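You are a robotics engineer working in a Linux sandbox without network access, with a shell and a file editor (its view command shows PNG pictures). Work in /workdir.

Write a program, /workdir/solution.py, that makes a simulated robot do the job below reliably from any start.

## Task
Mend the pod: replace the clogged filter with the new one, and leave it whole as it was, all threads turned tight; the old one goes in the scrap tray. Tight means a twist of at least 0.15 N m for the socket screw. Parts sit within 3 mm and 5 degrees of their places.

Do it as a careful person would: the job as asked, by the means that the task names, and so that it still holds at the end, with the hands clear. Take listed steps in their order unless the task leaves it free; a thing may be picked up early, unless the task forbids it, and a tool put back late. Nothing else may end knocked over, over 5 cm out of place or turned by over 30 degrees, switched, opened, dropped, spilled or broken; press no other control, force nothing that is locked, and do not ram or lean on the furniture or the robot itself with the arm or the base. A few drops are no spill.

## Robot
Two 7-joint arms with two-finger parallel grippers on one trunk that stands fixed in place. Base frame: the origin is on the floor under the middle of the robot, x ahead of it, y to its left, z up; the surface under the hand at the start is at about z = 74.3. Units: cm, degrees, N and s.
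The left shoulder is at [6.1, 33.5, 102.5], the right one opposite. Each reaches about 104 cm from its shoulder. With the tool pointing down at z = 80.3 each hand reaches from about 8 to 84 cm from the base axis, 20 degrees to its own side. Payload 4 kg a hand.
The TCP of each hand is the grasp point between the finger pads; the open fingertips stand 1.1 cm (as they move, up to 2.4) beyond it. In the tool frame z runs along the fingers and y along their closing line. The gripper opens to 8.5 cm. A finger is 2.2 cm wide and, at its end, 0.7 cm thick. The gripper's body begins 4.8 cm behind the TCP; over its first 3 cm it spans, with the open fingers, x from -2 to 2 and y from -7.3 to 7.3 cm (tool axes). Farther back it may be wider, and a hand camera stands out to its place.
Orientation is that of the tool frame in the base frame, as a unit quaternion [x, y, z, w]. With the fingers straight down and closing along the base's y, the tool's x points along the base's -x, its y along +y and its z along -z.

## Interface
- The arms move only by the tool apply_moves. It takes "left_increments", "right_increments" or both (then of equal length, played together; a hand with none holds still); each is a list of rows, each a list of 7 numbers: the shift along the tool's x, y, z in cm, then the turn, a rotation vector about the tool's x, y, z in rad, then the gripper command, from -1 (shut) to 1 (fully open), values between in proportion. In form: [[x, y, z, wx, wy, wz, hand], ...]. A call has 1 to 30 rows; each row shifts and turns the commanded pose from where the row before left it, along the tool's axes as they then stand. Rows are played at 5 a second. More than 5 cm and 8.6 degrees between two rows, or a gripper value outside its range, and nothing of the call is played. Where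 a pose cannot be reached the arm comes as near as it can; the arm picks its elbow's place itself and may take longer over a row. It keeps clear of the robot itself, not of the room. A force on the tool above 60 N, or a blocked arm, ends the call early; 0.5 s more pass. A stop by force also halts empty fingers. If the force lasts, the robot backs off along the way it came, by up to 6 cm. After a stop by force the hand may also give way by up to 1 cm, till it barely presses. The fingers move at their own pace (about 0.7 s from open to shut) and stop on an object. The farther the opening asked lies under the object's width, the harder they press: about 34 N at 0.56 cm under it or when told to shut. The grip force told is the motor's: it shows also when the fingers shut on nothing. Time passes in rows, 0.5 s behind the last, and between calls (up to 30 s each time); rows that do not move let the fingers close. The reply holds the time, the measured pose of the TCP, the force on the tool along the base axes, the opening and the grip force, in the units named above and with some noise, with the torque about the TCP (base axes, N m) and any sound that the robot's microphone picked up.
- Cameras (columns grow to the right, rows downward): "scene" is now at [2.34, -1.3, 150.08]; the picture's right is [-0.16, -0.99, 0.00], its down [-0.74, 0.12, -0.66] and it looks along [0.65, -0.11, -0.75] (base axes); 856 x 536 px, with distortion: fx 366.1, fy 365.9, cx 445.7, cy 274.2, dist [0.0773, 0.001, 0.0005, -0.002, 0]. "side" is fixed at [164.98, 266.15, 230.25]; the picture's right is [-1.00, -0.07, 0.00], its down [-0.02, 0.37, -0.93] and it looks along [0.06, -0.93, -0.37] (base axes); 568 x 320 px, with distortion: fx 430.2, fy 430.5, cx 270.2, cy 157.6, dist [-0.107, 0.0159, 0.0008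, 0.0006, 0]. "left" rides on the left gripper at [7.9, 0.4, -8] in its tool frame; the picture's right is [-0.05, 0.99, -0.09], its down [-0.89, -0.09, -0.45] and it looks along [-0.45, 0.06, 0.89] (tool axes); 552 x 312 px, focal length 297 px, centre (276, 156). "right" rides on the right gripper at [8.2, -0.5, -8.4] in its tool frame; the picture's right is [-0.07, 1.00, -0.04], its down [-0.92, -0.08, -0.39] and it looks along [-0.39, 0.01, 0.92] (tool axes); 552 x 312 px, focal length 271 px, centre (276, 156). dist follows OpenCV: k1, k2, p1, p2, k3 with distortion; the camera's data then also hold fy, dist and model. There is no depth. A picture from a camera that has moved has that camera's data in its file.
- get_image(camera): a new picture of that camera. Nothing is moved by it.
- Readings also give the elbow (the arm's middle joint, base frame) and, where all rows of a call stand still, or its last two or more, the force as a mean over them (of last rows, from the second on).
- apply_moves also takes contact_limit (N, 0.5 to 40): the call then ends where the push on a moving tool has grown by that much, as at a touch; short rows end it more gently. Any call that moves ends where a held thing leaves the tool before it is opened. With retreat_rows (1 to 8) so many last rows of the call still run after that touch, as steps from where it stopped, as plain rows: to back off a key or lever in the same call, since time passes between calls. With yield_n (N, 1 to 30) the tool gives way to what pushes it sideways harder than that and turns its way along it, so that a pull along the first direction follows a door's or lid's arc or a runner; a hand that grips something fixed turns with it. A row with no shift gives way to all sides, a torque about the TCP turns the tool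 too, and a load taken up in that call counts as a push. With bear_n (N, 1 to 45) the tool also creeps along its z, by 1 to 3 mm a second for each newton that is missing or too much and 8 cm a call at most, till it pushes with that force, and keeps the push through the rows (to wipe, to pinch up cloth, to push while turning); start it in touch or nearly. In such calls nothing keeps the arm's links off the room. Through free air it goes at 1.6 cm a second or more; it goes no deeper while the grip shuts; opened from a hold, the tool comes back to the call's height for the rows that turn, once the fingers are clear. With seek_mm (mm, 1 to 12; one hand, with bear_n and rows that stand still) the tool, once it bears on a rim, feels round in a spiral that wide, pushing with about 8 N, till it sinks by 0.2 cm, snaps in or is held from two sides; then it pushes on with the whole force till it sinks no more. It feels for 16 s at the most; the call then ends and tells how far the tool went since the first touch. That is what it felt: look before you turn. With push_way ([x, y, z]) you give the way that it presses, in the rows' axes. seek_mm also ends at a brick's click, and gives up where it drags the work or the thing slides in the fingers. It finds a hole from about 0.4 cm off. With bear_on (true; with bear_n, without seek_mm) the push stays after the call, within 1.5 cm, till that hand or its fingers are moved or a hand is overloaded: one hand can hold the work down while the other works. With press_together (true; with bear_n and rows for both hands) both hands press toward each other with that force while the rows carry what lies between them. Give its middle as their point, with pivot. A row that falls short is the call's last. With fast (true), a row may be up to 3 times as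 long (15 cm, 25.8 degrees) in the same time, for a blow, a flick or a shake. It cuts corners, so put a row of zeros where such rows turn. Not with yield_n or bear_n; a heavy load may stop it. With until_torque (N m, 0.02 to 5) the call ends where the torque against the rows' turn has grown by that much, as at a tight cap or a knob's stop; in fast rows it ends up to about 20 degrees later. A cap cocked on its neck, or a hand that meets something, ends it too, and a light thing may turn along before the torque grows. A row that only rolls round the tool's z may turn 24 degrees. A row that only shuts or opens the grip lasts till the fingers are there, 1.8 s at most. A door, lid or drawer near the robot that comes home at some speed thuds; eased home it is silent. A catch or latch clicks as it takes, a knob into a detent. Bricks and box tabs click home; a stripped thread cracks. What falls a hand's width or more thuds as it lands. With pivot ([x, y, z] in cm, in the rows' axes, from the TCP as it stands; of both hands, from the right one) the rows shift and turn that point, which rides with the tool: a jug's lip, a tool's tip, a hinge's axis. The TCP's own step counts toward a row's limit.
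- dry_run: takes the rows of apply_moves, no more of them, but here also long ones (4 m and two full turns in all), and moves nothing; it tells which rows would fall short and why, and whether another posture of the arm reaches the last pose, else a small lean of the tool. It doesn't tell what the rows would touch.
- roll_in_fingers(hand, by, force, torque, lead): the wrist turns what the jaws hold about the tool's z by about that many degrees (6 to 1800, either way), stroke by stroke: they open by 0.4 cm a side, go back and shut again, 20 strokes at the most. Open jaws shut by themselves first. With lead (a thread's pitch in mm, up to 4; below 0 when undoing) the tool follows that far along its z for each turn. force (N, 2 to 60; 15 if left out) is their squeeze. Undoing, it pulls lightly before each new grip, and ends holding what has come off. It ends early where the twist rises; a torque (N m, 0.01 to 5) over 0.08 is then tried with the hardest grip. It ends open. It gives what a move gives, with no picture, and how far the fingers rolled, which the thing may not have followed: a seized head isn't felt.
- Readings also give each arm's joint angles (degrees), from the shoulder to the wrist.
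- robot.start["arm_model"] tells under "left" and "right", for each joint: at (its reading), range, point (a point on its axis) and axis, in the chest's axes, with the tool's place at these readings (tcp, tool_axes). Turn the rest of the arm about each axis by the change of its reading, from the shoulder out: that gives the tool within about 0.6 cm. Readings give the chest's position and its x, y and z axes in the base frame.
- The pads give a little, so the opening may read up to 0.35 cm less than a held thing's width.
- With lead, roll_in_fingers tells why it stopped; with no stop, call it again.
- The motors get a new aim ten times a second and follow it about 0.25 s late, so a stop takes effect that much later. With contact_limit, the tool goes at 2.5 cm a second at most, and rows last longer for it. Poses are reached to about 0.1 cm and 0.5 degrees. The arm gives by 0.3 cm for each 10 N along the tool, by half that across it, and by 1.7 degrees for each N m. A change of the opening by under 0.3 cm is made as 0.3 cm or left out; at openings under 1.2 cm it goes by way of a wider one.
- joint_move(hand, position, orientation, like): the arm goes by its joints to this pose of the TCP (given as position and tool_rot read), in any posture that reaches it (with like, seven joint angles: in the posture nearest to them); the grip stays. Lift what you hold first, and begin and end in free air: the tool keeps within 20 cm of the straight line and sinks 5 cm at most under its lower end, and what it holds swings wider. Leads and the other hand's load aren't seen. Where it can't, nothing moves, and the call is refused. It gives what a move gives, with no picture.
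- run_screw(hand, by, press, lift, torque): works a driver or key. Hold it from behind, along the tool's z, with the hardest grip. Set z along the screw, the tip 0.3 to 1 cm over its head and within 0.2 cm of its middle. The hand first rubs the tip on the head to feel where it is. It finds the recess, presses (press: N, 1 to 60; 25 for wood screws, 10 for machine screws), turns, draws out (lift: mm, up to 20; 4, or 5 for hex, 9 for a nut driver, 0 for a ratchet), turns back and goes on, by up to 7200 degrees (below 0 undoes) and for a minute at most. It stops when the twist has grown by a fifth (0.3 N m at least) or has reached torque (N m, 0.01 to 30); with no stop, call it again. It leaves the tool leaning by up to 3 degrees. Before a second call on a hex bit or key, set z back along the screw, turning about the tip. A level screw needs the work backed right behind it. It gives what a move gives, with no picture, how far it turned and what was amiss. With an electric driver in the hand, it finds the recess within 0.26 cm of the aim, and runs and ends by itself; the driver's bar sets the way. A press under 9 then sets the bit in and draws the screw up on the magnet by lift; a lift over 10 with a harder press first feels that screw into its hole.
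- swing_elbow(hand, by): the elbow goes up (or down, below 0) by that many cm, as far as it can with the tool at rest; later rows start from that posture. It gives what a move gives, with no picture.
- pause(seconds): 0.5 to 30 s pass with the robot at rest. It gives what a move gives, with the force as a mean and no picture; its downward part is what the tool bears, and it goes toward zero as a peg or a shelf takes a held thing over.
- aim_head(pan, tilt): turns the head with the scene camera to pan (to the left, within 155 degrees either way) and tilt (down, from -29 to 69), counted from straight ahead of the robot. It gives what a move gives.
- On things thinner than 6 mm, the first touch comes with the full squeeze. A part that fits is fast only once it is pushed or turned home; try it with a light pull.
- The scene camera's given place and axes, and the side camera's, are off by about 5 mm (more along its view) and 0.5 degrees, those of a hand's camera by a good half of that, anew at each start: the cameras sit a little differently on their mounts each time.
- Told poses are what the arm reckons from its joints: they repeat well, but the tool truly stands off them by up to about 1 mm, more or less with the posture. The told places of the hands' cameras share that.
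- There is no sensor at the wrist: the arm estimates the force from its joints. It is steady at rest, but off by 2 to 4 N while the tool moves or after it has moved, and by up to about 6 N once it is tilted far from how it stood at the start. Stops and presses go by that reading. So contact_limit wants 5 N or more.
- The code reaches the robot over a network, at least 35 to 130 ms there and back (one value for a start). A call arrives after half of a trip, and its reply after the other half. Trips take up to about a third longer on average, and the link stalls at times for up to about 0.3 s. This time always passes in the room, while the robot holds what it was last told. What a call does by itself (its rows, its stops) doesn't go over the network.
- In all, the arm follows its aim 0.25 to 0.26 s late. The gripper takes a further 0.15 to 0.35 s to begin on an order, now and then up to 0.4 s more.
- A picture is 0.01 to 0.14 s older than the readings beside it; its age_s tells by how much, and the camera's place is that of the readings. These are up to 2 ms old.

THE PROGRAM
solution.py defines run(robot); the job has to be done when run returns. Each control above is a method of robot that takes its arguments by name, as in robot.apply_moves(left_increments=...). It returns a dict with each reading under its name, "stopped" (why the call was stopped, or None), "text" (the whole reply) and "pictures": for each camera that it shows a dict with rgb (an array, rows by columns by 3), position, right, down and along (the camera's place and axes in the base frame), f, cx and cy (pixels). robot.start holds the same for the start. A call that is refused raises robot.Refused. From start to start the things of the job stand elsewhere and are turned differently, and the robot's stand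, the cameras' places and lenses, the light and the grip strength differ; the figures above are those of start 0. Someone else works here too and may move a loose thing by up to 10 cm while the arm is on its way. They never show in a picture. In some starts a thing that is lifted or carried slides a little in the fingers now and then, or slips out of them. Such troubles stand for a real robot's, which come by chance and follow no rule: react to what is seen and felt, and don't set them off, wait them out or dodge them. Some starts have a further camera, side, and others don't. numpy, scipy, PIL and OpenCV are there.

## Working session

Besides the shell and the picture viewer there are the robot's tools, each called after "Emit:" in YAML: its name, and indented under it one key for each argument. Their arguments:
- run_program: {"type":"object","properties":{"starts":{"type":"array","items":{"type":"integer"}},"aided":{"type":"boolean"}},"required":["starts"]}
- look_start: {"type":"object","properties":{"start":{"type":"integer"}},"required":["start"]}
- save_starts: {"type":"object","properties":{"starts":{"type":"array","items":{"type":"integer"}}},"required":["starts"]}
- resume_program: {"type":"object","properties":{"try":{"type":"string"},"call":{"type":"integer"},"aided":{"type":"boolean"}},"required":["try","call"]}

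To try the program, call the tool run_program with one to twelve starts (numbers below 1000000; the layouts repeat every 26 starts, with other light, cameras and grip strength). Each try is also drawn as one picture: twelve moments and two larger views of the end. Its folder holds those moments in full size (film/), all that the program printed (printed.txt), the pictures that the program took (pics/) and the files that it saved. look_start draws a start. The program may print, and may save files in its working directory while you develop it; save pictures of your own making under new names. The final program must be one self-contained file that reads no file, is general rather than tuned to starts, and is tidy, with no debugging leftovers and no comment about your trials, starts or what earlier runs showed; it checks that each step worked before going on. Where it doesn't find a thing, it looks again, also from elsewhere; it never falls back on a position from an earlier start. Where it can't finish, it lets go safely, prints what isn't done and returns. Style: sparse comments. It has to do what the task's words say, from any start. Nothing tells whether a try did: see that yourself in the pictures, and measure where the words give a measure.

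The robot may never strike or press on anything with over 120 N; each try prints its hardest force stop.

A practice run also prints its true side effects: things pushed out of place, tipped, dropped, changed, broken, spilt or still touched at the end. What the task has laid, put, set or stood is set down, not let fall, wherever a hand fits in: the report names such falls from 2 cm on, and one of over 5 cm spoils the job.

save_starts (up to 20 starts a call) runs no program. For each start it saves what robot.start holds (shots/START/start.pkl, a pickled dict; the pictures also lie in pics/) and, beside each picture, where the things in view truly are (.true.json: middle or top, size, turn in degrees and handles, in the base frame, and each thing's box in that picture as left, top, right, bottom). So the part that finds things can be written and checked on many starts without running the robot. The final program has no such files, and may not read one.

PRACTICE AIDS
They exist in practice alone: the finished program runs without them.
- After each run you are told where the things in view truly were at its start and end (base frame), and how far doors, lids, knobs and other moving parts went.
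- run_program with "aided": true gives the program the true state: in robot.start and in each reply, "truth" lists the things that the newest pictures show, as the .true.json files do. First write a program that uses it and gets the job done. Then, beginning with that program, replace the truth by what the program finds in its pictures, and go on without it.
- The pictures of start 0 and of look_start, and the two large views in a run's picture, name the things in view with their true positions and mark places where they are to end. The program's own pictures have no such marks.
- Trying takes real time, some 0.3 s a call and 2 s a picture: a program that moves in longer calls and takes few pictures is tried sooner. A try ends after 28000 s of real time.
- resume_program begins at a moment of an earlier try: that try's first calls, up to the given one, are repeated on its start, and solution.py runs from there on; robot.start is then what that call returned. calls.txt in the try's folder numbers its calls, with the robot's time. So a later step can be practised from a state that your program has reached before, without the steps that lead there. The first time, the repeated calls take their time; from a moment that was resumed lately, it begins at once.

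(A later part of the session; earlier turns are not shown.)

```bash
cd /workdir && cat src/f_handling*
```

```text
from e_bench import *
# ---------------------------------------------------------------- finding, taking and putting down

BACK = shift(z=-3.5)  # from a grip to where the fingers are clear of the thing


def cheapest(options, surcharge):
    """The best of the (cost, choice) options, or None. The slow surcharge is added only where it can matter."""
    least, best = np.inf, None
    for cost, choice in sorted(options, key=lambda option: option[0]):
        if cost < least and (total := cost + surcharge(choice)) < least:
            least, best = total, (total, choice)
    return best


class Handler:
    """Works with one arm while the other one rests or watches."""

    def __init__(self, robot):
        self.link, self.bench = Link(robot), Bench()
        self.arms = [Arm(self.link, side) for side in ("left", "right")]
        self.arm = self.watcher = None
        self.setbacks = []  # tool poses at which something did not work

    @contextmanager
    def attempt(self, pose):
        """Notes the pose as a setback unless the block runs to its end."""
        self.setbacks.append(pose)
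        yield
        self.setbacks = [other for other in self.setbacks if other is not pose]

    def doubt(self, pose):
        count = sum(np.exp(-norm((pose - other) * (2, 2, 2, 0.2)) ** 2) for other in self.setbacks)
        return 3 * count if count < 2.7 else np.inf

    def room(self, arm, pose):
        hand = gripper(max(arm.width, arm.opening))
        others = [(gripper(other.width), other.pose) for other in self.arms if other is not arm]
        room = min(self.bench.room(hand, pose, arm.held, 5), gap(hand, pose, others))
        return min(room, self.bench.room(arm.held.shape, pose @ arm.hold, arm.held, 5)) if arm.held else room

    def travel(self, arm, goal):
        """Goes to the pose in a line that is drawn in to the arm's reach and rises over what is in the way."""
        ends = []
        for pose in (arm.aim, goal):
            lean, bearing, twist = arm.attitude(pose)
            ends.append(np.r_[place_of(pose), lean, bearing + twist])
        change = ends[1] - ends[0]
        poses, lifts = [], []
        for state in np.linspace(*ends, int(max(norm(change[:3]) / 3, norm(change[3:]) / 8)) + 2):
            pose, lift = nudge(state[:6]) @ downward(state[6]), 0
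            margin = min(2.0, *(0.4 + norm(state - end) / 4 for end in ends))
            while lift < 30 and self.room(arm, shift(z=lift) @ pose) < margin:
                lift += 1
            poses.append(pose)
            lifts.append(lift)
        for i, pose in enumerate(poses):
            pose = shift(z=max(lift - 2 * max(0, abs(i - k) - 1) for k, lift in enumerate(lifts))) @ pose
            wrist = arm.wrist(pose)
            poses[i] = shift(*wrist * (1, 1, 0) * min(0, arm.reach / norm(wrist) - 1)) @ pose
        with self.attempt(goal):
            arm.move(poses + [goal], stride=2.5 if arm.held else 4.5)

    def rest(self, arm):
        if arm:
            arm.opening = WIDE
            with suppress(Mishap):
                self.travel(arm, arm.home)
                if arm.drift < 65:
                    return
            arm.unfold()

    def use(self, arm):
        """Makes this the working arm (or none)."""
        if arm is not self.arm or arm and arm.drift > 125:
            self.rest(self.arm)
            self.arm = arm

    def watch(self, point, sweep):
        """Aims the other hand's camera at the point from its own side, best along the working hand's closing line."""
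        arm = next(other for other in self.arms if other is not self.arm)
        across = np.cross(Z, point - self.arm.shoulder)
        across *= np.sign(arm.shoulder[1]) / norm(across)
        options = []
        for heading, dip, roll, distance in product(range(-135, 136, 15), (15, 25, 35), AROUND, (24, 28, 32)):
            camera = upright(point, heading) @ turn(Y * (90 + dip)) @ turn(Z * roll) @ shift(0, 2.5, -distance)
            pose = camera @ inv(arm.camera)
            if (arm.shoulder + arm.wrist(pose) - point) @ across > 16:
                aside = wrap(heading - yaw_of(self.arm.aim) - 90, 180)
                options.append((arm.strain(pose) / 2 + (aside / 30) ** 2 + (dip / 25) ** 2 + distance / 4, pose))
        swept, tried = [(gripper(self.arm.width), pose) for pose in sweep], []
        for cost, pose in sorted(options, key=lambda option: option[0]):
            if cost == np.inf or any(norm(turn_of(inv(pose) @ other)) < 45 for other in tried):
                continue
            if self.room(arm, pose) > 3 and gap(gripper(WIDE), pose, swept) > 3:
                note("watch", cost, arm.attitude(pose), (pose @ arm.camera)[:3, 2], self.arm.aim[:3, 1])  #DEV
                self.watcher = arm
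                with suppress(Mishap):
                    return self.travel(arm, pose)
                self.dismiss()
                tried.append(pose)
        raise Mishap("there is no place to watch from")

    def gauge(self):
        """Corrects the hold of the key by the pictures of both hands. Returns how far that moves its tip."""
        arm, bench = self.arm, self.bench
        views = [self.watcher.view(), arm.view()]
        views[0].hands.append((gripper(arm.width), arm.pose))
        for view in views:
            bench.register(view)
        pads, was = arm.pads, arm.pose @ arm.hold
        sunk = np.arange(-1, 2.7, 0.06)[:, None] * -Z
        guesses = best_few((views[0].slide(KEY, pads @ turn(Y * tilt) @ inv(pads) @ was, sunk, 1)
                            for tilt in np.arange(-15, 15.1, 0.5)), 5)
        fits = [fit(views, KEY, guess, (0.2, 0.1, 0.3, 0, 2, 0), pads, 3) for _, guess in guesses]
        _, seen = best_of((np.mean([view.match(KEY, pose) for view in views]), pose) for pose in fits)
        note("gauge", [v.match(KEY, seen) for v in views], step_of(inv(was) @ seen)[[0, 1, 2, 4]], show=(views[0], bench.key, seen))  #DEV
        if views[0].match(KEY, seen) < SURE:
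            raise Mishap("the key does not show in the fingers")
        arm.hold = inv(arm.pose) @ seen
        return norm(place_of(seen - was))

    def dismiss(self):
        self.rest(self.watcher)
        self.watcher = None

    def sight_pod(self, first):
        """Measures the pod's pose with the first arm, and with the second one how far the two disagree."""
        arm, bench, pod = self.arm, self.bench, self.bench.pod
        top = carry(pod.pose, 7.5 * Z)
        views = [self.look(top, 28)] + [self.look(top, 19, twists) for twists in ((-50, -30), (50, 30)) if first]
        arm.calibrate(views)
        for view in views:
            view.screens = view.hands + bench.obstacles(but=pod)
        offsets = np.concatenate([grid(3, 0.2) + z * Z for z in (-1, 0, 1)]) if first else grid(0.6, 0.1)
        freedom = (1, 1, 1, 0, 0, 3) if first else (0.2, 0.2, 0.05, 0, 0, 0.3)
        pose = fit(views[:1], pod.shape, views[0].slide(pod.shape, pod.pose, offsets, 2)[1], freedom, reach=8)
        pose = fit(views, pod.shape, pose, freedom)
        note("pod", step_of(pose), [view.match(pod.shape, pose) for view in views], show=(views[-1], pod, pose))  #DEV
        if min(view.match(pod.shape, pose) for view in views) < SURE:
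            raise Mishap("the pod does not show where it was seen")
        error = place_of(pose) - place_of(pod.pose)
        if first:
            pod.pose, bench.table = pose, pose[2, 3]
        else:
            arm.bias, arm.aim = arm.bias - error, shift(*-error) @ arm.aim

    def viewpoints(self, arm, point, distance, twists=(0,), sway=None):
        """Tool poses from which the camera sees the point, the easiest first; with sway, from that angle off plumb."""
        bearing = np.degrees(np.arctan2(*(point - arm.shoulder)[1::-1]))
        frame = shift(*point) @ turn(X * (sway or 0)) @ turn(Z * bearing)
        options = []
        for lean, twist in product(range(0, 66, 5), twists):
            pose = frame @ turn(Y * -lean) @ downward(twist) @ shift(*-carry(arm.camera, (0, -2.5, distance)))
            options.append((arm.strain(pose) + self.doubt(pose) + (sway is not None) * ((lean - 22) / 6) ** 2, pose))
        return sorted(options, key=lambda option: option[0])

    def nearest_arm(self, point):
        return min(self.arms, key=lambda arm: self.viewpoints(arm, point, 28)[0][0] + 0.5 * (arm is not self.arm))

    def look(self, point, distance, twists=(0, -30, 30), sway=None):
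        if not self.arm.held:
            self.arm.opening = WIDE
        for farther in (0, 2, 4, 8):
            for strain, pose in self.viewpoints(self.arm, point, distance + farther, twists, sway):
                if strain < np.inf and self.room(self.arm, pose) > 1.2:
                    self.travel(self.arm, pose)
                    return self.arm.view()
        raise Mishap("there is no place to look from")

    def look_at(self, thing, distance):
        point = carry(thing.pose, thing.shape.middle)
        if self.arm is None or self.viewpoints(self.arm, point, distance)[0][0] > 4:
            self.use(self.nearest_arm(point))
        return self.look(point, distance)

    def overview(self, pan):
        self.use(None)
        self.link.call("aim_head", pan=float(pan), tilt=50)
        view, pod = self.link.view("scene"), self.bench.pod
        if pod.pose is not None:
            plate = self.bench.plate.pose
            closed = plate is not None and moved(PLATE, plate, pod.pose @ shift(z=PLATE_SEAT)) < 0.5
            shape = CLOSED_POD if closed else BODY
            seen = fit([view], shape, view.slide(shape, pod.pose, grid(3.5, 0.2))[1], (1, 1, 0, 0, 0, 0), reach=2)
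            view.camera = pod.pose @ inv(seen) @ view.camera
        return view

    def sightings(self, thing):
        """Matches and poses in wide views: near where the thing was, where the head sees it, all over the table."""
        bench = self.bench

        def from_above(point):
            with suppress(Mishap):
                self.use(self.nearest_arm(point))
                return bench.spot(self.look(point, 34), thing)
            return NOTHING

        near = place_of(bench.pod.pose if thing.last_seen is None else thing.last_seen) * (1, 1, 0) + bench.table * Z
        yield from_above(near)
        score, pose = bench.spot(self.overview(0.7 * near[1]), thing)
        if score > FAINT:
            yield from_above(place_of(pose))
        points = carry(bench.pod.pose, list(product((-18, 2, 14), (-36, -12, 12, 36), [0])))
        for point in sorted(points, key=lambda point: norm(point - near)):
            yield from_above(point)

    def inspect(self, thing, point):
        """The best match of the thing near the point, seen from close by and from three sides, and its pose."""
        around, screens = point + grid(0.5, 0.5), self.bench.obstacles()
        sways = min((-22, 0, 22), (-2, 15, 32), (-32, -15, 2), key=lambda sways: np.sum(
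            [hidden(around, point + carry(turn(X * sway), 20 * Z), screens) for sway in sways]))
        point = np.r_[point[:2], self.bench.table + 3]
        with suppress(Mishap):
            self.use(self.nearest_arm(point))
            views = [self.look(point, 20 + thing.shape.size / 2, sway=sway) for sway in sways]
            return self.bench.locate(views, thing, point)
        return NOTHING

    def inspections(self, thing):
        """Close looks where the thing was, wherever other looks seem to show it, and on the pod and the rack."""
        sighted = (pose for score, pose in self.sightings(thing) if score > FAINT)
        pod_ends, visited = [self.bench.pod.pose @ shift(y=y) for y in (-8, 8)], []
        for pose in chain([thing.last_seen], sighted, pod_ends, [self.bench.rack.pose]):
            while pose is not None and all(norm(carry(pose - other, thing.shape.middle)) > 0.7 for other in visited):
                visited.append(pose)
                score, pose = self.inspect(thing, carry(pose, thing.shape.middle))
                yield score, pose
                if score < LIKELY:
                    break

    def search(self, thing):
        """Looks for a lost thing until it shows clearly, or else takes the best of all matches."""
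        found = []
        for score, pose in self.inspections(thing) if thing.grips else self.sightings(thing):
            found.append((score, pose))
            if score > SURE + 0.1:
                break
        if best_of(found)[0] < LIKELY:
            raise Stuck(f"the {thing.name} is nowhere to be seen")
        thing.found_at(best_of(found)[1])

    def expect(self, thing, slack):
        """Checks with the hand's camera that the thing is where it should be."""
        was = thing.pose
        if not self.bench.follow(self.arm.view(), thing) or moved(thing.shape, was, thing.pose) > slack:
            thing.miss(was)
            raise Mishap(f"the {thing.name} is not where it should be")

    def strain(self, arm, pose):
        """How awkward the pose and the ways to it are."""
        strain = arm.strain(pose) if pose[2, 2] < -0.5 else np.inf
        if strain < np.inf:
            return (strain + arm.strain(shift(z=2.5) @ pose) + arm.strain(pose @ BACK)) / 3 + self.doubt(pose)
        return strain

    def cramp(self, thing, pose, grip, slack=0.0):
        """How little room and sight the hand has at this pose and above it; infinite where it has no room."""
        least = 0.45
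        for width, z, margin in ((grip.width, 0, 0.08), (grip.opening + 0.3, 0, 0.1), (grip.opening, 0.4, 0.2),
                                 (grip.width, 1.2, 0.2), (grip.width, 2.2, 0.2)):
            room = self.bench.room(gripper(width), shift(z=z) @ pose, thing)
            if room < margin - slack:
                return np.inf
            least = min(least, room) if z else least
        points = carry(pose, [(x, 0, tips(grip.width) - 0.6) for x in (0, 0.8)])
        eyes = [place_of(tool @ self.arms[0].camera) for tool in (pose, pose @ BACK)]
        return 12 * (0.45 - least) + 2 * np.sum([hidden(points, eye, self.bench.obstacles(but=thing)) for eye in eyes])

    def easiest(self, thing, places, arm, grip, slack=0.0):
        """Of the (cost, pose) places, the one at which the thing is best held like this, with its whole cost."""
        options = [(cost + 3 * (grip.width < 1) + self.strain(arm, pose @ grip.pose), pose) for cost, pose in places]
        return cheapest(options, lambda pose: self.cramp(thing, pose @ grip.pose, grip, slack))

    def holds(self, thing, places, ways=None):
        """The easiest place for each of the ways (pairs of arm and grip) that fit at any of the places."""
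        places = thing.turned(places)
        ways = product(self.arms, thing.grips) if ways is None else ways
        return {way: best for way in ways if (best := self.easiest(thing, places, *way))}

    def plan(self, thing, goals):
        """An arm and a grip to take the thing with, and the goals or else stopovers that lead to them; or None."""
        takes = self.holds(thing, [(0, thing.pose)])
        for _ in range(4 if takes else 0):
            if puts := self.holds(thing, goals, takes):
                way = min(puts, key=lambda way: takes[way][0] + puts[way][0] + 0.6 * (way[0] is not self.arm))
                thing.pose = takes[way][1]
                (arm, grip), goal = way, puts[way][1]; note("plan", thing.name, arm.side, *[np.r_[norm(a[0]), a[2]] for a in (arm.attitude(thing.pose @ grip.pose), arm.attitude(goal @ grip.pose))], place_of(goal), tilt_of(thing.pose), tilt_of(goal), grip.width)  #DEV
                return *way, goals
            puts, goals = self.holds(thing, goals), []
            between = np.array([52, np.clip(thing.pose[1, 3], -8, 8), self.bench.table])
            for cost, place, rest in self.bench.stopovers(thing, between):
                if onward := self.holds(thing, [(0, rest)], puts):
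                    goals.append((cost + min(onward[way][0] + puts[way][0] for way in onward), place))
        return None

    def slides(self, thing):
        """The level shifts that the thing is free for, each with how much easier it would then be to get at."""
        bench, shape, pose = self.bench, thing.shape, thing.pose
        ways = np.concatenate([circle(2 * length, 0, sides=12) for length in (2, 4.5, 8, 14)])
        ways = ways @ bench.pod.pose[:3, :3].T
        levels = sample(bench.relief(thing), chart(carry(pose, shape.middle) + np.r_[[0 * Z], ways]))[:, 0]
        yield -10, 0 * Z
        for way, fall in zip(ways, levels[0] - levels[1:]):
            rooms = [bench.room(shape, shift(*k * way) @ pose, thing) for k in np.linspace(0, 1, 6)]
            if fall > -0.3 and min(rooms) > rooms[0] - 0.15 and bench.covers(place_of(pose) + 1.5 * way, 6):
                end = shift(*way - fall * Z) @ pose
                ease = 3 * min(len(self.holds(thing, [(0, end)])), 4) + gap(shape, end, bench.obstacles(but=thing))
                yield ease - 0.2 * way[0] - 0.3 * norm(way) - 3 * fall, way

    def touches(self, thing, way):
        """Costs, starts and ends of strokes of the shut fingers that shift the thing: from behind, or on its top."""
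        corners, middle = carry(thing.pose, thing.shape.corners), carry(thing.pose, thing.shape.middle)
        inner = corners[norm((corners - middle)[:, :2], axis=1) < 1.5 + thing.shape.size / 4]
        floor, pitches = corners[:, 2].min(), (-34, -18, -9, 0, 9, 18, 34)
        strokes = [(4, inner[inner[:, 2] > inner[:, 2].max() - 0.1].mean(0) - 0.55 * Z, way)]
        if way.any():
            back = way * (((corners - middle) @ way).min() / norm(way) - 2) / norm(way)
            strokes.append((0, np.r_[(middle + back)[:2], floor + 0.3], way - 0.3 * back))
        for (cost, point, change), yaw, pitch, corner in product(strokes, AROUND, pitches, (-0.8, 0, 0.8)):
            start = upright(point, yaw + yaw_of(self.bench.pod.pose)) @ downward(0, pitch) @ shift(corner, 0, -tips(0))
            lift = max(0, floor + 0.25 - carry(start, fingers(0).corners)[:, 2].min())
            yield cost + abs(corner) + 3 * lift, shift(z=lift) @ start, shift(*change + lift * Z) @ start

    def shove(self, thing):
        """Shifts a thing that no grip fits to a better place."""
        options = [(cost + self.strain(arm, start) + self.strain(arm, end) - gain, (arm, start, end))
                   for gain, way in self.slides(thing) for cost, start, end in self.touches(thing, way)
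                   for arm in self.arms]
        thing.miss(thing.pose)

        def blocked(stroke):
            is_free = all(self.bench.room(gripper(0.0), pose) > 0.1 for pose in np.linspace(*stroke[1:], 6))
            return 0 if is_free else np.inf

        best = cheapest(options, blocked)
        if best is None:
            raise Mishap(f"no hand gets at the {thing.name}")
        arm, start, end = best[1]
        way = place_of(end - start); note("drag", thing.name, way, start[2, 3] - self.bench.table, arm.side, arm.attitude(start))  #DEV
        self.setbacks.append(start)
        self.use(arm)
        arm.opening = 0.0
        self.travel(arm, shift(z=3 + thing.shape.size / 4) @ start)
        arm.creep(shift(z=1) @ start)
        arm.play([start, end], stride=0.4, contact_limit=35)
        arm.move([arm.aim @ BACK @ BACK], stride=1.5)
        thing.last_seen = end @ inv(start) @ thing.last_seen

    def held_view(self):
        view = self.arm.view()
        view.screens = view.hands + self.bench.obstacles(but=self.arm.held)
        return view

    def check_hold(self, trust):
        """Corrects the hold if the thing has sunk or swung between the pads. Returns whether it has."""
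        arm, shape = self.arm, self.arm.held.shape
        if arm.grip in DRIVING_GRIPS:
            if self.watcher is None:
                self.watch(carry(arm.held.pose, 3 * Z), [shift(z=z) @ arm.aim for z in (-6, -3, 0)])
            return self.gauge() > 0.3
        view, pads, was = self.held_view(), arm.pads, arm.pose @ arm.seen_hold
        pinch = upright(carry(pads, carry(inv(pads) @ was, shape.middle).clip(-0.8, 0.8)), yaw_of(pads))
        fits = [(trust, fit([view], shape, was, (0.05, 0.04, 0.05, 0, 0.5, 0), pinch, 3))]
        shown, sinks = len(view.edges(shape, was)[0]) + 1, np.arange(-0.6, 2.2, 0.05)[:, None] * -Z
        for swing in range(-36, 37, 3):
            _, guess = view.slide(shape, pinch @ turn(Y * swing) @ inv(pinch) @ was, sinks, 1)
            fits.append((-0.003 * abs(swing), fit([view], shape, guess, (0.1, 0.04, 0.1, 0, 2, 0), pinch, 3)))
        _, seen = best_of((view.match(shape, pose) * min(1, len(view.edges(shape, pose)[0]) / shown) + odds, pose)
                          for odds, pose in fits)
        slid = moved(shape, was, seen) > 0.12
        note("SLID" if slid else "gauge", [view.match(shape, fits[0][1]), view.match(shape, seen)], step_of(inv(pinch) @ seen @ inv(was) @ pinch)[[0, 2, 4]], show=(view, arm.held, seen))  #DEV
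        if slid and view.match(shape, seen) < SURE:
            raise Mishap(f"the {arm.held.name} does not show in the fingers")
        if slid:
            arm.hold, arm.seen_hold = inv(arm.pose) @ seen @ inv(arm.seen_hold) @ arm.hold, inv(arm.pose) @ seen
            note("hold", truth=(arm.held, arm.pose @ arm.hold))  #DEV
        return slid

    def grasp(self, thing, arm, grip):
        self.use(arm)
        arm.opening = grip.opening
        self.travel(arm, thing.pose @ grip.pose @ BACK)
        self.expect(thing, 1.5)
        arm.move([thing.pose @ grip.pose @ BACK @ shift(z=0.8)])
        arm.creep(thing.pose @ grip.pose)
        self.expect(thing, 0.5)
        arm.move([thing.pose @ grip.pose])
        arm.set_fingers(grip.squeeze)
        if abs(arm.width - grip.width) > 0.35 or arm.read("gripper_force") < 8:
            arm.set_fingers(grip.opening)
            thing.miss(thing.pose)
            raise Mishap(f"the fingers did not close on the {thing.name}")

    def take(self, thing, arm, grip):
        with self.attempt(thing.pose @ grip.pose):
            self.grasp(thing, arm, grip)
        arm.held, arm.grip = thing, grip
        arm.hold = nudge(step_of(inv(arm.pose) @ thing.pose @ grip.pose) * (1, 0, 1, 0, 1, 0)) @ inv(grip.pose)
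        seen = fit([self.held_view()], thing.shape, arm.pose @ arm.hold, (0.1, 0.05, 0.1, 0, 0.5, 0), arm.pads, 4)
        arm.seen_hold = inv(arm.pose) @ seen
        note("taken", arm.width, arm.read("gripper_force"), truth=(thing, arm.pose @ arm.hold))  #DEV
        thing.seats, thing.mirages, start = [thing.pose], [], arm.aim
        lifted = shift(z=self.bench.clearing(thing, thing.pose) + 0.8) @ start
        for _ in range(3):
            with suppress(Resistance):
                return arm.creep(lifted, force=16)
        arm.lower(start, 0.3)
        self.release(thing.seats[0])
        raise Fast(f"the {thing.name} does not come away")

    def release(self, place):
        arm = self.arm
        arm.held.pose, arm.held = place, None
        arm.play([shift(z=0.2) @ arm.aim])
        arm.set_fingers(arm.grip.opening)
        arm.move([arm.aim @ BACK], stride=1.5)

    def put(self, goals):
        """Sets the held thing down at the easiest of the (cost, pose) goals, lets go and checks that it has stayed."""
        arm, thing, pecks = self.arm, self.arm.held, 0
        for _ in range(7):
            best = self.easiest(thing, thing.turned(goals), arm, replace(arm.grip, pose=inv(arm.hold)), 0.15)
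            if best is None:
                raise Mishap(f"the {thing.name} cannot be put there as it is held")
            goal = best[1]
            thing.seats[1:] = [goal]
            height = self.bench.clearing(thing, goal)
            in_hole = height > 0.7
            self.travel(arm, shift(z=height + 1.2) @ goal @ inv(arm.hold))
            if self.check_hold(trust=0 if pecks else 0.08):
                pecks = 0
            elif pecks > 30:
                break
            elif arm.lower(goal @ inv(arm.hold), height, slice(pecks, 2 * pecks + 5 if in_hole else 1)) or not in_hole:
                note("put", thing.name, place_of(thing.pose) - place_of(goal))  #DEV
                with self.attempt(arm.aim):
                    self.release(goal)
                    self.dismiss()
                    play = 0.8 if thing.shape is KEY else 0.4
                    return self.expect(thing, play) if tilt_of(goal) < 10 else thing.lose()
            else:
                pecks = 2 * pecks + 5
        self.setbacks.append(goal @ inv(arm.hold))
        raise Mishap(f"the {thing.name} did not go down into its place")

    def recover(self):
        """Backs away upward after a mishap, and sets down what is still held."""
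        arm = self.arm
        if arm is None:
            return
        with suppress(Mishap):
            arm.creep(shift(z=2) @ arm.aim if arm.held else arm.aim @ BACK)
        with suppress(Mishap):
            self.dismiss()
        for _ in range(2):
            with suppress(Mishap):
                if arm.held:
                    places = self.bench.stopovers(arm.held, place_of(arm.pose))
                    self.put([(cost + tilt_of(place) / 5 + k / 20, place) for k, (cost, place, _) in enumerate(places)])
        if arm.held:
            self.let_go()

    def let_go(self):
        """Lowers the held thing, however it is held, until it touches down, and opens the fingers."""
        arm, thing = self.arm, self.arm.held
        with suppress(Mishap):
            for place in self.bench.free_places(thing, place_of(arm.pose), 1):
                lowest = carry(thing.pose, thing.shape.corners)[:, 2].min()
                self.travel(arm, shift(*(place - thing.pose)[:2, 3], self.bench.table + 3 - lowest) @ arm.aim)
        with suppress(Mishap):
            arm.creep(shift(z=self.bench.table - arm.aim[2, 3]) @ arm.aim)
        if arm.held:
            arm.held = None
            thing.lose()
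        arm.set_fingers(arm.grip.opening)
        arm.play([arm.aim @ BACK], stride=1.5)

    def persist(self, step, *arguments, tries=10):
        for _ in range(tries):
            try:
                return step(*arguments)
            except Mishap as mishap:
                print(f"Trying again: {mishap}.")
                last = mishap
                self.recover()
        raise Stuck(last)

    def bring(self, thing, goals):
        """Takes the thing to the easiest of the (cost, pose) goals, if need be by way of stopovers."""
        for _ in range(8):
            if thing.pose is None:
                self.search(thing)
            if plan := self.plan(thing, goals):
                arm, grip, places = plan
                self.take(thing, arm, grip)
                self.put(places)
                if places is goals:
                    return
            else:
                self.shove(thing)
        raise Mishap(f"the {thing.name} cannot be brought to its place")
```

```bash
cd /workdir && cat src/d_arm.py src/c_things.py
```

```text
from c_things import *
# ---------------------------------------------------------------- the arms

class Mishap(Exception):
    """A step did not work and may be tried again."""


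class Resistance(Mishap):
    """The hand met something on a slow move."""


class Fast(Mishap):
    """A thing could not be lifted."""


class Stuck(Exception):
    """The job cannot go on."""


HOME, STRAIGHT = (-30, 5, 0, 88, 0, 87, 0), (0, 2, 0, 90, 0, 88, 0)
FLIP = turn(X * 180)


def sunflower(count, pitch=0.06):
    """Level offsets that cover a growing disc evenly, beginning in its middle."""
    k = np.arange(count)
    return pitch * np.sqrt(k)[:, None] * np.c_[np.cos(2.4 * k), np.sin(2.4 * k), 0 * k]


class Link:
    """The robot and its latest readings."""

    def __init__(self, robot):
        self.robot, self.reply = robot, robot.start

    def call(self, control, **arguments):
        self.reply = getattr(self.robot, control)(**arguments)

    def view(self, camera):
        return View(self.robot.get_image(camera=camera)["pictures"][camera])


class Arm:
    """Tracks the commanded pose (aim) of one hand, and the pose (hold) of what it holds in the tool's frame."""

    def __init__(self, link, side):
        self.link, self.side = link, side
        self.model = link.reply["arm_model"][side]
        self.chest = np.array(link.reply["chest position"], float)
        joints = np.array(self.model["point"], float)
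        shoulder = np.r_[joints[0, :2], joints[1, 2]]
        self.shoulder = self.chest + shoulder
        self.upper, self.fore = norm(joints[3] - shoulder), norm(joints[5] - joints[3])
        self.hand = norm(joints[5] - self.model["tcp"])
        self.reach = self.upper + self.fore - 1.2
        self.bias, self.mount = np.zeros(3), np.eye(4)
        self.aim, self.opening = self.pose, WIDE
        self.camera = inv(self.pose) @ View(link.reply["pictures"][side]).camera
        self.home = self.pose_at(HOME)
        self.held = self.grip = self.hold = self.seen_hold = None

    def read(self, name):
        return self.link.reply[f"{self.side}_{name}"]

    @property
    def pose(self):
        pose = shift(*(self.read("position") + self.bias))
        pose[:3, :3] = Rotation.from_quat(self.read("tool_rot")).as_matrix()
        return pose

    @property
    def width(self):
        return round(self.read("gripper_width"), 1)

    @property
    def pads(self):
        return self.pose @ shift(z=tips(self.width) - 1.2)

    def pose_at(self, angles):
        pose = shift(*self.model["tcp"])
        pose[:3, :3] = Rotation.from_matrix(np.transpose(self.model["tool_axes"])).as_matrix()
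        for i in reversed(range(7)):
            change = angles[i] - self.model["at"][i]
            pose = turn_about(self.model["point"][i], np.multiply(self.model["axis"][i], change)) @ pose
        return shift(*self.chest) @ pose

    def take_posture(self, angles):
        pose = self.pose_at(angles)
        self.link.call("joint_move", hand=self.side, position=place_of(pose).tolist(), like=list(angles),
                       orientation=Rotation.from_matrix(pose[:3, :3]).as_quat().tolist())
        self.aim = self.pose

    @property
    def drift(self):
        """How far the joints that roll the arm's links are from the rest posture."""
        return abs(np.subtract(self.read("joint angles"), HOME)[:5:2]).max()

    def unfold(self):
        """Rises and goes to the rest posture, in which all joints are well within their ranges."""
        self.play([shift(z=self.home[2, 3] - self.aim[2, 3]) @ self.aim])
        for detour in ([], [STRAIGHT], [(np.add(self.model["at"], STRAIGHT) / 2).tolist(), STRAIGHT]):
            try:
                for angles in detour + [HOME]:
                    self.take_posture(angles)
                return
            except self.link.robot.Refused:
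                note("posture refused")  #DEV
                continue
        self.move([self.home])

    def wrist(self, pose):
        return pose[:3, 3] - self.hand * pose[:3, 2] - self.shoulder

    def attitude(self, pose):
        """The tool's lean from straight down as a rotation vector, the arm's bearing, and the tool's twist from it."""
        x, y, z = pose[:3, 2]
        lean = np.array([y, -x, 0]) * np.degrees(np.arccos(min(1, max(-1, -z)))) / (np.hypot(x, y) + 1e-12)
        bearing = np.degrees(np.arctan2(*self.wrist(pose)[1::-1]))
        return lean, bearing, wrap(yaw_of(turn(-lean) @ pose @ FLIP) - bearing)

    def strain(self, pose):
        """How awkward the pose is for the arm with its elbow up; infinite where it is out of range."""
        wrist = self.wrist(pose)
        span = norm(wrist)
        if not 32 < span < self.reach or pose[2, 2] > -0.15:
            return np.inf
        lean, bearing, twist = self.attitude(pose)
        slope = (np.arcsin(wrist[2] / span)
                 - np.arccos((span ** 2 + self.fore ** 2 - self.upper ** 2) / (2 * span * self.fore)))
        forearm = np.r_[wrist[:2] / norm(wrist[:2]) * np.cos(slope), np.sin(slope)]
        bend = np.degrees(np.arccos(min(1, forearm @ pose[:3, 2])))
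        if abs(twist) > 150 or bend > 110:
            return np.inf
        return ((norm(lean) / 25) ** 2 + (twist / 120) ** 2 + (bearing / 50) ** 2
                + max(0, span - self.reach + 2.5) ** 2 / 4 + max(0, 25 - bend) ** 2 / 25)

    def play(self, poses, stride=4.0, swing=8.4, **options):
        """Leads the tool through the poses. Returns whether it ran without a stop."""
        rows = []
        for pose in poses:
            change = inv(self.aim) @ pose
            way, vector = place_of(change), turn_of(change)
            count = int(max(norm(way) / stride, norm(vector) / swing)) + 1
            rows += [[*(way / count @ turn(vector * k / count)[:3, :3]), *np.radians(vector / count),
                      2 * self.opening / WIDE - 1] for k in range(count)]
            self.aim = pose
        for first in range(0, len(rows), 30):
            options[f"{self.side}_increments"] = np.round(rows[first:first + 30], 7).tolist()
            self.link.call("apply_moves", **options)
            stopped = self.link.reply["stopped"] or ""
            cut_short = bool(stopped) or "out of reach" in self.link.reply["text"]
            trace(self, options)  #DEV
            if cut_short:
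                self.aim = self.pose
            if self.held:
                self.held.pose = self.pose @ self.hold
                if "left the tool" in stopped or self.width < self.grip.width - 0.45:
                    thing, self.held = self.held, None
                    thing.lose()
                    raise Mishap(f"the {thing.name} slipped out of the fingers")
            if cut_short:
                return False
        return True

    def move(self, poses, **options):
        """A move through free air, after which the reading tells something about the commanded pose."""
        whole = self.play(poses, **options)
        lag = step_of(inv(self.aim) @ self.pose)
        if not whole or norm(lag[:3]) > 0.7:
            raise Mishap(f"the {self.side} arm was stopped on its way")
        self.aim = self.aim @ nudge(lag / 2)

    def creep(self, pose, force=9):
        """A slow move that yields at a touch. A stop counts only if a light push meets something too."""
        for _ in range(4):
            if self.play([pose], stride=0.5, contact_limit=force):
                self.aim = self.aim @ nudge(step_of(inv(self.aim) @ self.pose) / 2)
                return
            before = self.pose
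            way = place_of(pose) - place_of(before)
            if norm(way) < 0.3:
                return
            self.play([shift(*way * min(1, 0.4 / norm(way))) @ before])
            if norm(place_of(self.pose) - place_of(before)) < 0.18:
                self.play([shift(*way * -0.3 / norm(way)) @ before])
                break
        raise Resistance(f"the {self.side} hand met resistance")

    def set_fingers(self, opening):
        self.opening = opening
        self.play([self.aim, self.aim])

    def feel(self, pose):
        """Lets the tool down until it bears, and lifts it again. Returns how far above the pose it bore."""
        for height in np.arange(0.5, -1.3, -0.25):
            self.play([shift(z=height) @ pose], stride=0.6)
            left = self.pose[2, 3] - pose[2, 3]
            if left - height > 0.3:
                self.play([shift(z=2.5) @ pose], stride=1)
                note("felt", left, self.read("contact_force"))  #DEV
                return left
        raise Mishap(f"the {self.side} hand did not touch the pod")

    def lower(self, goal, height, pecks=slice(1)):
        """Lets the tool down to goal in short steps from that height. Returns whether it got there.

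        Where it meets a rim it pecks around, most widely along the pads, where a held thing can have shifted.
        """
        likely = sorted(sunflower(200, 0.075), key=lambda offset: np.hypot(norm(offset), 1.5 * offset @ goal[:3, 1]))
        self.creep(shift(z=height) @ goal)
        for offset in likely[pecks]:
            self.play([shift(*offset + height * Z) @ goal])
            left = height
            while left - height < 0.3:
                height = max(height - 0.45, -0.25)
                self.play([shift(*offset + height * Z) @ goal])
                left = self.pose[2, 3] - goal[2, 3]
                if left < 0.22 and height < -0.1:
                    return True
            note("rim", left, offset)  #DEV
            height = left + 0.15
            self.play([shift(*offset + (height + 0.2) * Z) @ goal])
        return False

    def view(self):
        view = self.link.view(self.side)
        view.camera = shift(*self.bias) @ view.camera @ self.mount
        view.hands = [(fingers(self.width), self.pose)]
        return view

    def calibrate(self, views):
        """Finds how the camera sits on its bracket from the open fingers in its pictures, and corrects those views."""
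        own = [copy(view) for view in views]
        for view in own:
            view.camera, view.screens = inv(view.hands[0][1]) @ view.camera, []
        offsets = np.concatenate([grid(1.1, 0.1) + z * Z for z in np.arange(-1.2, 1.3, 0.3)]) @ own[0].camera[:3, :3].T
        _, seen = max((view.slide(OPEN_PADS, np.eye(4), offsets, 1) for view in own), key=lambda found: found[0])
        seen = fit(own, OPEN_PADS, seen, (0.5, 0.5, 0.5, 0.3, 0.3, 0.3), own[0].camera, reach=4)
        note("calibrated", step_of(inv(own[0].camera) @ inv(seen) @ own[0].camera), [v.match(OPEN_PADS, seen) for v in own])  #DEV
        if max(view.match(OPEN_PADS, seen) for view in own) < 0.4:
            raise Mishap(f"the {self.side} camera does not show the fingers")
        correction = inv(own[0].camera) @ inv(seen) @ own[0].camera
        self.mount = self.mount @ correction
        for view in views:
            view.camera = view.camera @ correction
from b_vision import *
# ---------------------------------------------------------------- the gripper and the things of the job

SCREW_Y, SHANK, SCREW_TOP, SOCKET, LEAD, THREAD = 6.32, 1.3, 2.1, 0.5, 0.125, 0.5  # THREAD is the engaged length
FILTER_SEAT, PLATE_SEAT, VALVE_SEAT, FLANGE, POD_TOP, PIN_Y = 4.6, 6.2, 7.1, 0.8, 9.45, 3.41
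RACK_HOLES, KEY_FLOOR, SCREW_FLOOR, RACK_TOP, TRAY_FLOOR = (4.5, -1.0, -5.0), 0.6, 4.1, 5.0, 0.4
LEAFLET_WIDTH, WIDE = 46, 8.5


def tips(width):
    """How far the fingertips stand beyond the TCP at this opening."""
    return np.sqrt(5.7 ** 2 - (width / 2 - 0.55) ** 2) - 3.25


def mirrored(points):
    return np.array([(side * x, y, z) for x, y, z in points for side in (-1, 1)])


@cache
def gripper(width):
    tip, inner = tips(width), width / 2
    pad = mirrored((1.12, y, tip - back) for back, thickness in ((0, 0.8), (1, 1.3), (3.7, 1.8))
                   for y in (inner, inner + thickness))
    links = mirrored((2, y, z) for z, thickness in ((tip - 3.7, 1.8), (tip - 4.5, 3.2), (-4.8, 5.2 - inner / 2))
                     for y in (inner, inner + thickness))
    body = [block(2, 7.3, -7.8, -4.8), block(4, 4.6, -31, -7.8), block(3.5, 3, -12.5, -7.5) + 7.5 * X]
    return Shape([part * [1, side, 1] for part in (pad, links) for side in (-1, 1)] + body, spacing=0.8)


@cache
def fingers(width):
    return Shape(gripper(width).solids[:4], spacing=5)


PAD_OUTLINE = (1.093, -2.662), (1.093, 0.652), (0.964, 0.953), (0.663, 1.082)
OPEN_PADS = Shape([mirrored((x, side * y, z) for x, z in PAD_OUTLINE for y in layer)
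                   for layer in ((4.287, 4.439), (4.439, 4.957)) for side in (-1, 1)], spacing=0.2)

FOOT = block(4.15, 12.95, 0, 1.95)
CLOSED_POD = Shape([block(2.585, 7.61, 1.95, 7.0), block(2.555, 4.76, 7.0, POD_TOP), FOOT])
PINS = [drum(0.58, PLATE_SEAT, 7.35, y, 12) for y in (-PIN_Y, PIN_Y)]
BODY = Shape([block(2.59, 7.61, 1.95, PLATE_SEAT), FOOT, *PINS],
             [circle(d, PLATE_SEAT, y, 16) for d in (1.3, 0.77) for y in (-SCREW_Y, SCREW_Y)])
PLATE = Shape([block(2.585, 7.61, 0, FLANGE), block(2.555, 4.76, FLANGE, 3.25)],
              [circle(0.87, FLANGE, y, 10) for y in (-SCREW_Y, SCREW_Y)] + [circle(3.2, 0, sides=32)[::-1]]
              + [circle(d, 0, side * y, 10)[::-1] for d, y in ((0.87, SCREW_Y), (0.7, PIN_Y)) for side in (-1, 1)], 0.4)
SCREW = Shape([drum(1.28, SHANK, SCREW_TOP, sides=16),
               np.r_[circle(0.5, 0, sides=12), drum(0.76, 0.2, SHANK, sides=12)]],
              [circle(0.72, SCREW_TOP, sides=12)], 0.14)
FILTER = Shape([np.r_[drum(3.0, 2.28, 2.86), circle(2.72, 3.0)], drum(2.9, 0.4, 2.28),
                np.r_[circle(2.72, 0), drum(3.0, 0.14, 0.4)]], [circle(1.66, 3.0)], 0.4)
VALVE = Shape([np.r_[drum(2.29, 0.55, 1.37), circle(2.0, 1.51)], np.r_[circle(1.2, 0), drum(1.5, 0.15, 0.7)],
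               np.r_[drum(0.58, 1.3, 2.6, sides=12), circle(0.3, 2.78, sides=12)]], spacing=0.16, crease=60)
HANDLE_SECTION = [(a * y, b * z) for y, z in ((1.1, 0.71), (0.71, 1.1)) for a in (-1, 1) for b in (-1, 1)]
KEY = Shape([mirrored((x, k * y, 10.3 + k * z) for x, k in ((3.42, 1), (3.81, 0.65)) for y, z in HANDLE_SECTION),
             drum(0.66, 0, 9.2, sides=12)], spacing=0.3)
RACK = Shape([block(2.5, 7.0, 0, RACK_TOP)], [circle(0.82, RACK_TOP, y, 12) for y in RACK_HOLES])


@dataclass(eq=False)
class Grip:
    pose: np.ndarray  # of the tool in the thing's frame
    width: float
    opening: float
    squeeze: float


def downward(yaw=0.0, pitch=0.0):
    return turn(Z * yaw) @ turn(Y * -pitch) @ turn(X * 180)


def pinches(frame, depth, width, pitches, corners=(0.0,), yaws=(0,), squeeze=None):
    """Grips on the frame's origin, this far behind the fingertips and, when pitched, nearer a corner of the pads."""
    slants = {(side * pitch, side * corner * min(pitch / 25, 1))
              for pitch, corner, side in product(pitches, corners, (-1, 1))}
    return [Grip(frame @ downward(yaw, pitch) @ shift(x=corner, z=depth - tips(width)),
                 width, min(width + 1.6, WIDE), width - 0.55 if squeeze is None else squeeze)
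            for yaw in yaws for pitch, corner in sorted(slants)]


def tipped(tilt, spin=0.0):
    """The attitude of a thing whose top leans toward the robot."""
    return turn(Y * -tilt) @ turn(Z * spin)


class Thing:
    """A part with its tint, the ways to hold it and to lay it down, and where it is (None while not known).

    A tumble is an attitude in which it can be let go on the table, and the one into which it then tips.
    """

    def __init__(self, name, shape, tint, grips=(), lying=(), tumbles=()):
        self.name, self.shape, self.tint, self.grips = name, shape, tint, grips
        self.is_round = shape in (SCREW, FILTER, VALVE)
        self.rests = [np.eye(4), *map(self.resting, lying)]
        self.tumbles = [(self.resting(before), self.resting(after)) for before, after in tumbles]
        self.pose = self.last_seen = self.berth = None
        self.seats, self.mirages = [], []  # where it was taken and was to go; where it turned out not to be

    def resting(self, attitude):
        corners = carry(attitude, self.shape.corners)
        return shift(*-(corners.min(0) + corners.max(0))[:2] / 2, -corners[:, 2].min()) @ attitude

    def spins(self, pose):
        return self.is_round and abs(pose[2, 2]) > 0.9

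    def turned(self, places):
        """The (cost, pose) places, and those that look the same by a spin."""
        return [(cost, pose @ turn(Z * spin)) for cost, pose in places for spin in (AROUND if self.is_round else [0])]

    def near_seat(self, point):
        return any(norm((place_of(seat) - point)[:2]) < 2.5 for seat in self.seats)

    def lose(self):
        if self.pose is not None:
            self.last_seen, self.pose = self.pose, None

    def miss(self, pose):
        self.mirages.append(pose)
        self.lose()

    def found_at(self, pose):
        """Of the poses that look alike, takes the one with y level if the thing is round, or else the least turned."""
        was = np.eye(4) if self.last_seen is None else self.last_seen
        if self.is_round:
            self.pose = pose @ turn(Z * np.degrees(np.arctan2(pose[2, 1], pose[2, 0] + 1e-9)))
        else:
            twins = pose, pose @ turn(Z * 180)
            self.pose = min(twins, key=lambda twin: carry(twin - was, self.shape.core).var(0).sum())


# A tint is about 1 for the usual colour of a thing, and 0 for that of the table.

def green(red, blue, light):
    return -red / 0.4


def grey_green(red, blue, light):
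    return -red / 0.22 * (light < 0.1)


def scarlet(red, blue, light):
    return red / 0.58 * (blue > -0.3)


def white(red, blue, light):
    return (blue - red) / 0.2 * (red > -0.24) * (light > -0.8)


def yellow(red, blue, light):
    return -blue / 0.7


def brown(red, blue, light):
    return (red - blue) / 0.3 * (red > 0) * (red < 0.45)


def steel(red, blue, light):
    return (blue - red) / 0.2 * (red > -0.22) * (blue > 0)


def is_table(red, blue, light):
    return (abs(red) < 0.08) & (blue < 0.08) & (blue > -0.25) & (light > -0.5)


AROUND, ALONG, ACROSS, LEANS = range(0, 360, 30), (0, 180), (90, -90), (0, 12, 24, 36)
FILTER_GRIPS = (pinches(shift(z=2.5), 0.6, 3.0, LEANS, [0.5])
                + pinches(shift(z=1.6), 0.6, 3.0, range(45, 181, 15))
                + pinches(shift(z=1.5) @ turn(Y * 90), 0.4, 3.0, (0, 15), yaws=ACROSS))
VALVE_GRIPS = (pinches(shift(z=1.35), 0.6, 2.3, LEANS, [0.5])
               + pinches(shift(z=1.1), 0.5, 2.3, range(48, 170, 14), [-0.5, 0, 0.5])
               + pinches(shift(z=2.3), 0.5, 0.58, range(0, 61, 12), [0.7]))
SCREW_GRIPS = (pinches(shift(z=1.7), 0.42, 1.3, range(0, 60, 8), [0, 0.25, 0.45, 0.65])
               + pinches(shift(z=1.7), 0.4, 1.3, range(30, 130, 12), [-0.7, 0, 0.7])
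               + pinches(shift(z=0.5), 0.5, 0.8, (150, 165, 180), [-0.65, 0])
               + pinches(shift(z=1.05) @ turn(Y * 76), 0.3, 2.15, LEANS, [0.8], ACROSS))
PLATE_GRIPS = (pinches(shift(z=2.0), 1.3, 5.2, LEANS, yaws=ACROSS)
               + pinches(shift(z=1.2) @ turn(X * 180), 1.3, 5.2, LEANS, yaws=ACROSS))
DRIVING_GRIPS = pinches(shift(z=10.3), 2.1, 2.2, LEANS + (44,), yaws=ALONG, squeeze=0.0)
KEY_GRIPS = (DRIVING_GRIPS + pinches(shift(z=10.3), 0.3, 7.6, range(11, 140, 15), yaws=ACROSS, squeeze=0.0)
             + pinches(shift(z=5.5), 0.6, 0.62, range(120, 181, 15), yaws=ALONG + ACROSS, squeeze=0.0))
for way in (-1, 1):
    SCREW_GRIPS += pinches(shift(0, 0.7 * way, 1.05) @ turn(Y * 83), 0.3, 2.15, [0], yaws=ACROSS)
    PLATE_GRIPS += pinches(shift(2.4 * way, 0, 1.63) @ turn(Y * 90 * way), 1.3, 3.25, LEANS, yaws=ACROSS)
    PLATE_GRIPS += pinches(shift(0, 4.1 * way, 1.0) @ turn(X * -124 * way), 1.0, 5.2, [0], yaws=ACROSS, squeeze=0.0)
    for end in (-2.2, 2.2):
        KEY_GRIPS += pinches(shift(end, 0, 10.3) @ turn(X * 90 * way), 0.5, 2.2, LEANS, [0.3], ALONG, squeeze=0.0)
```

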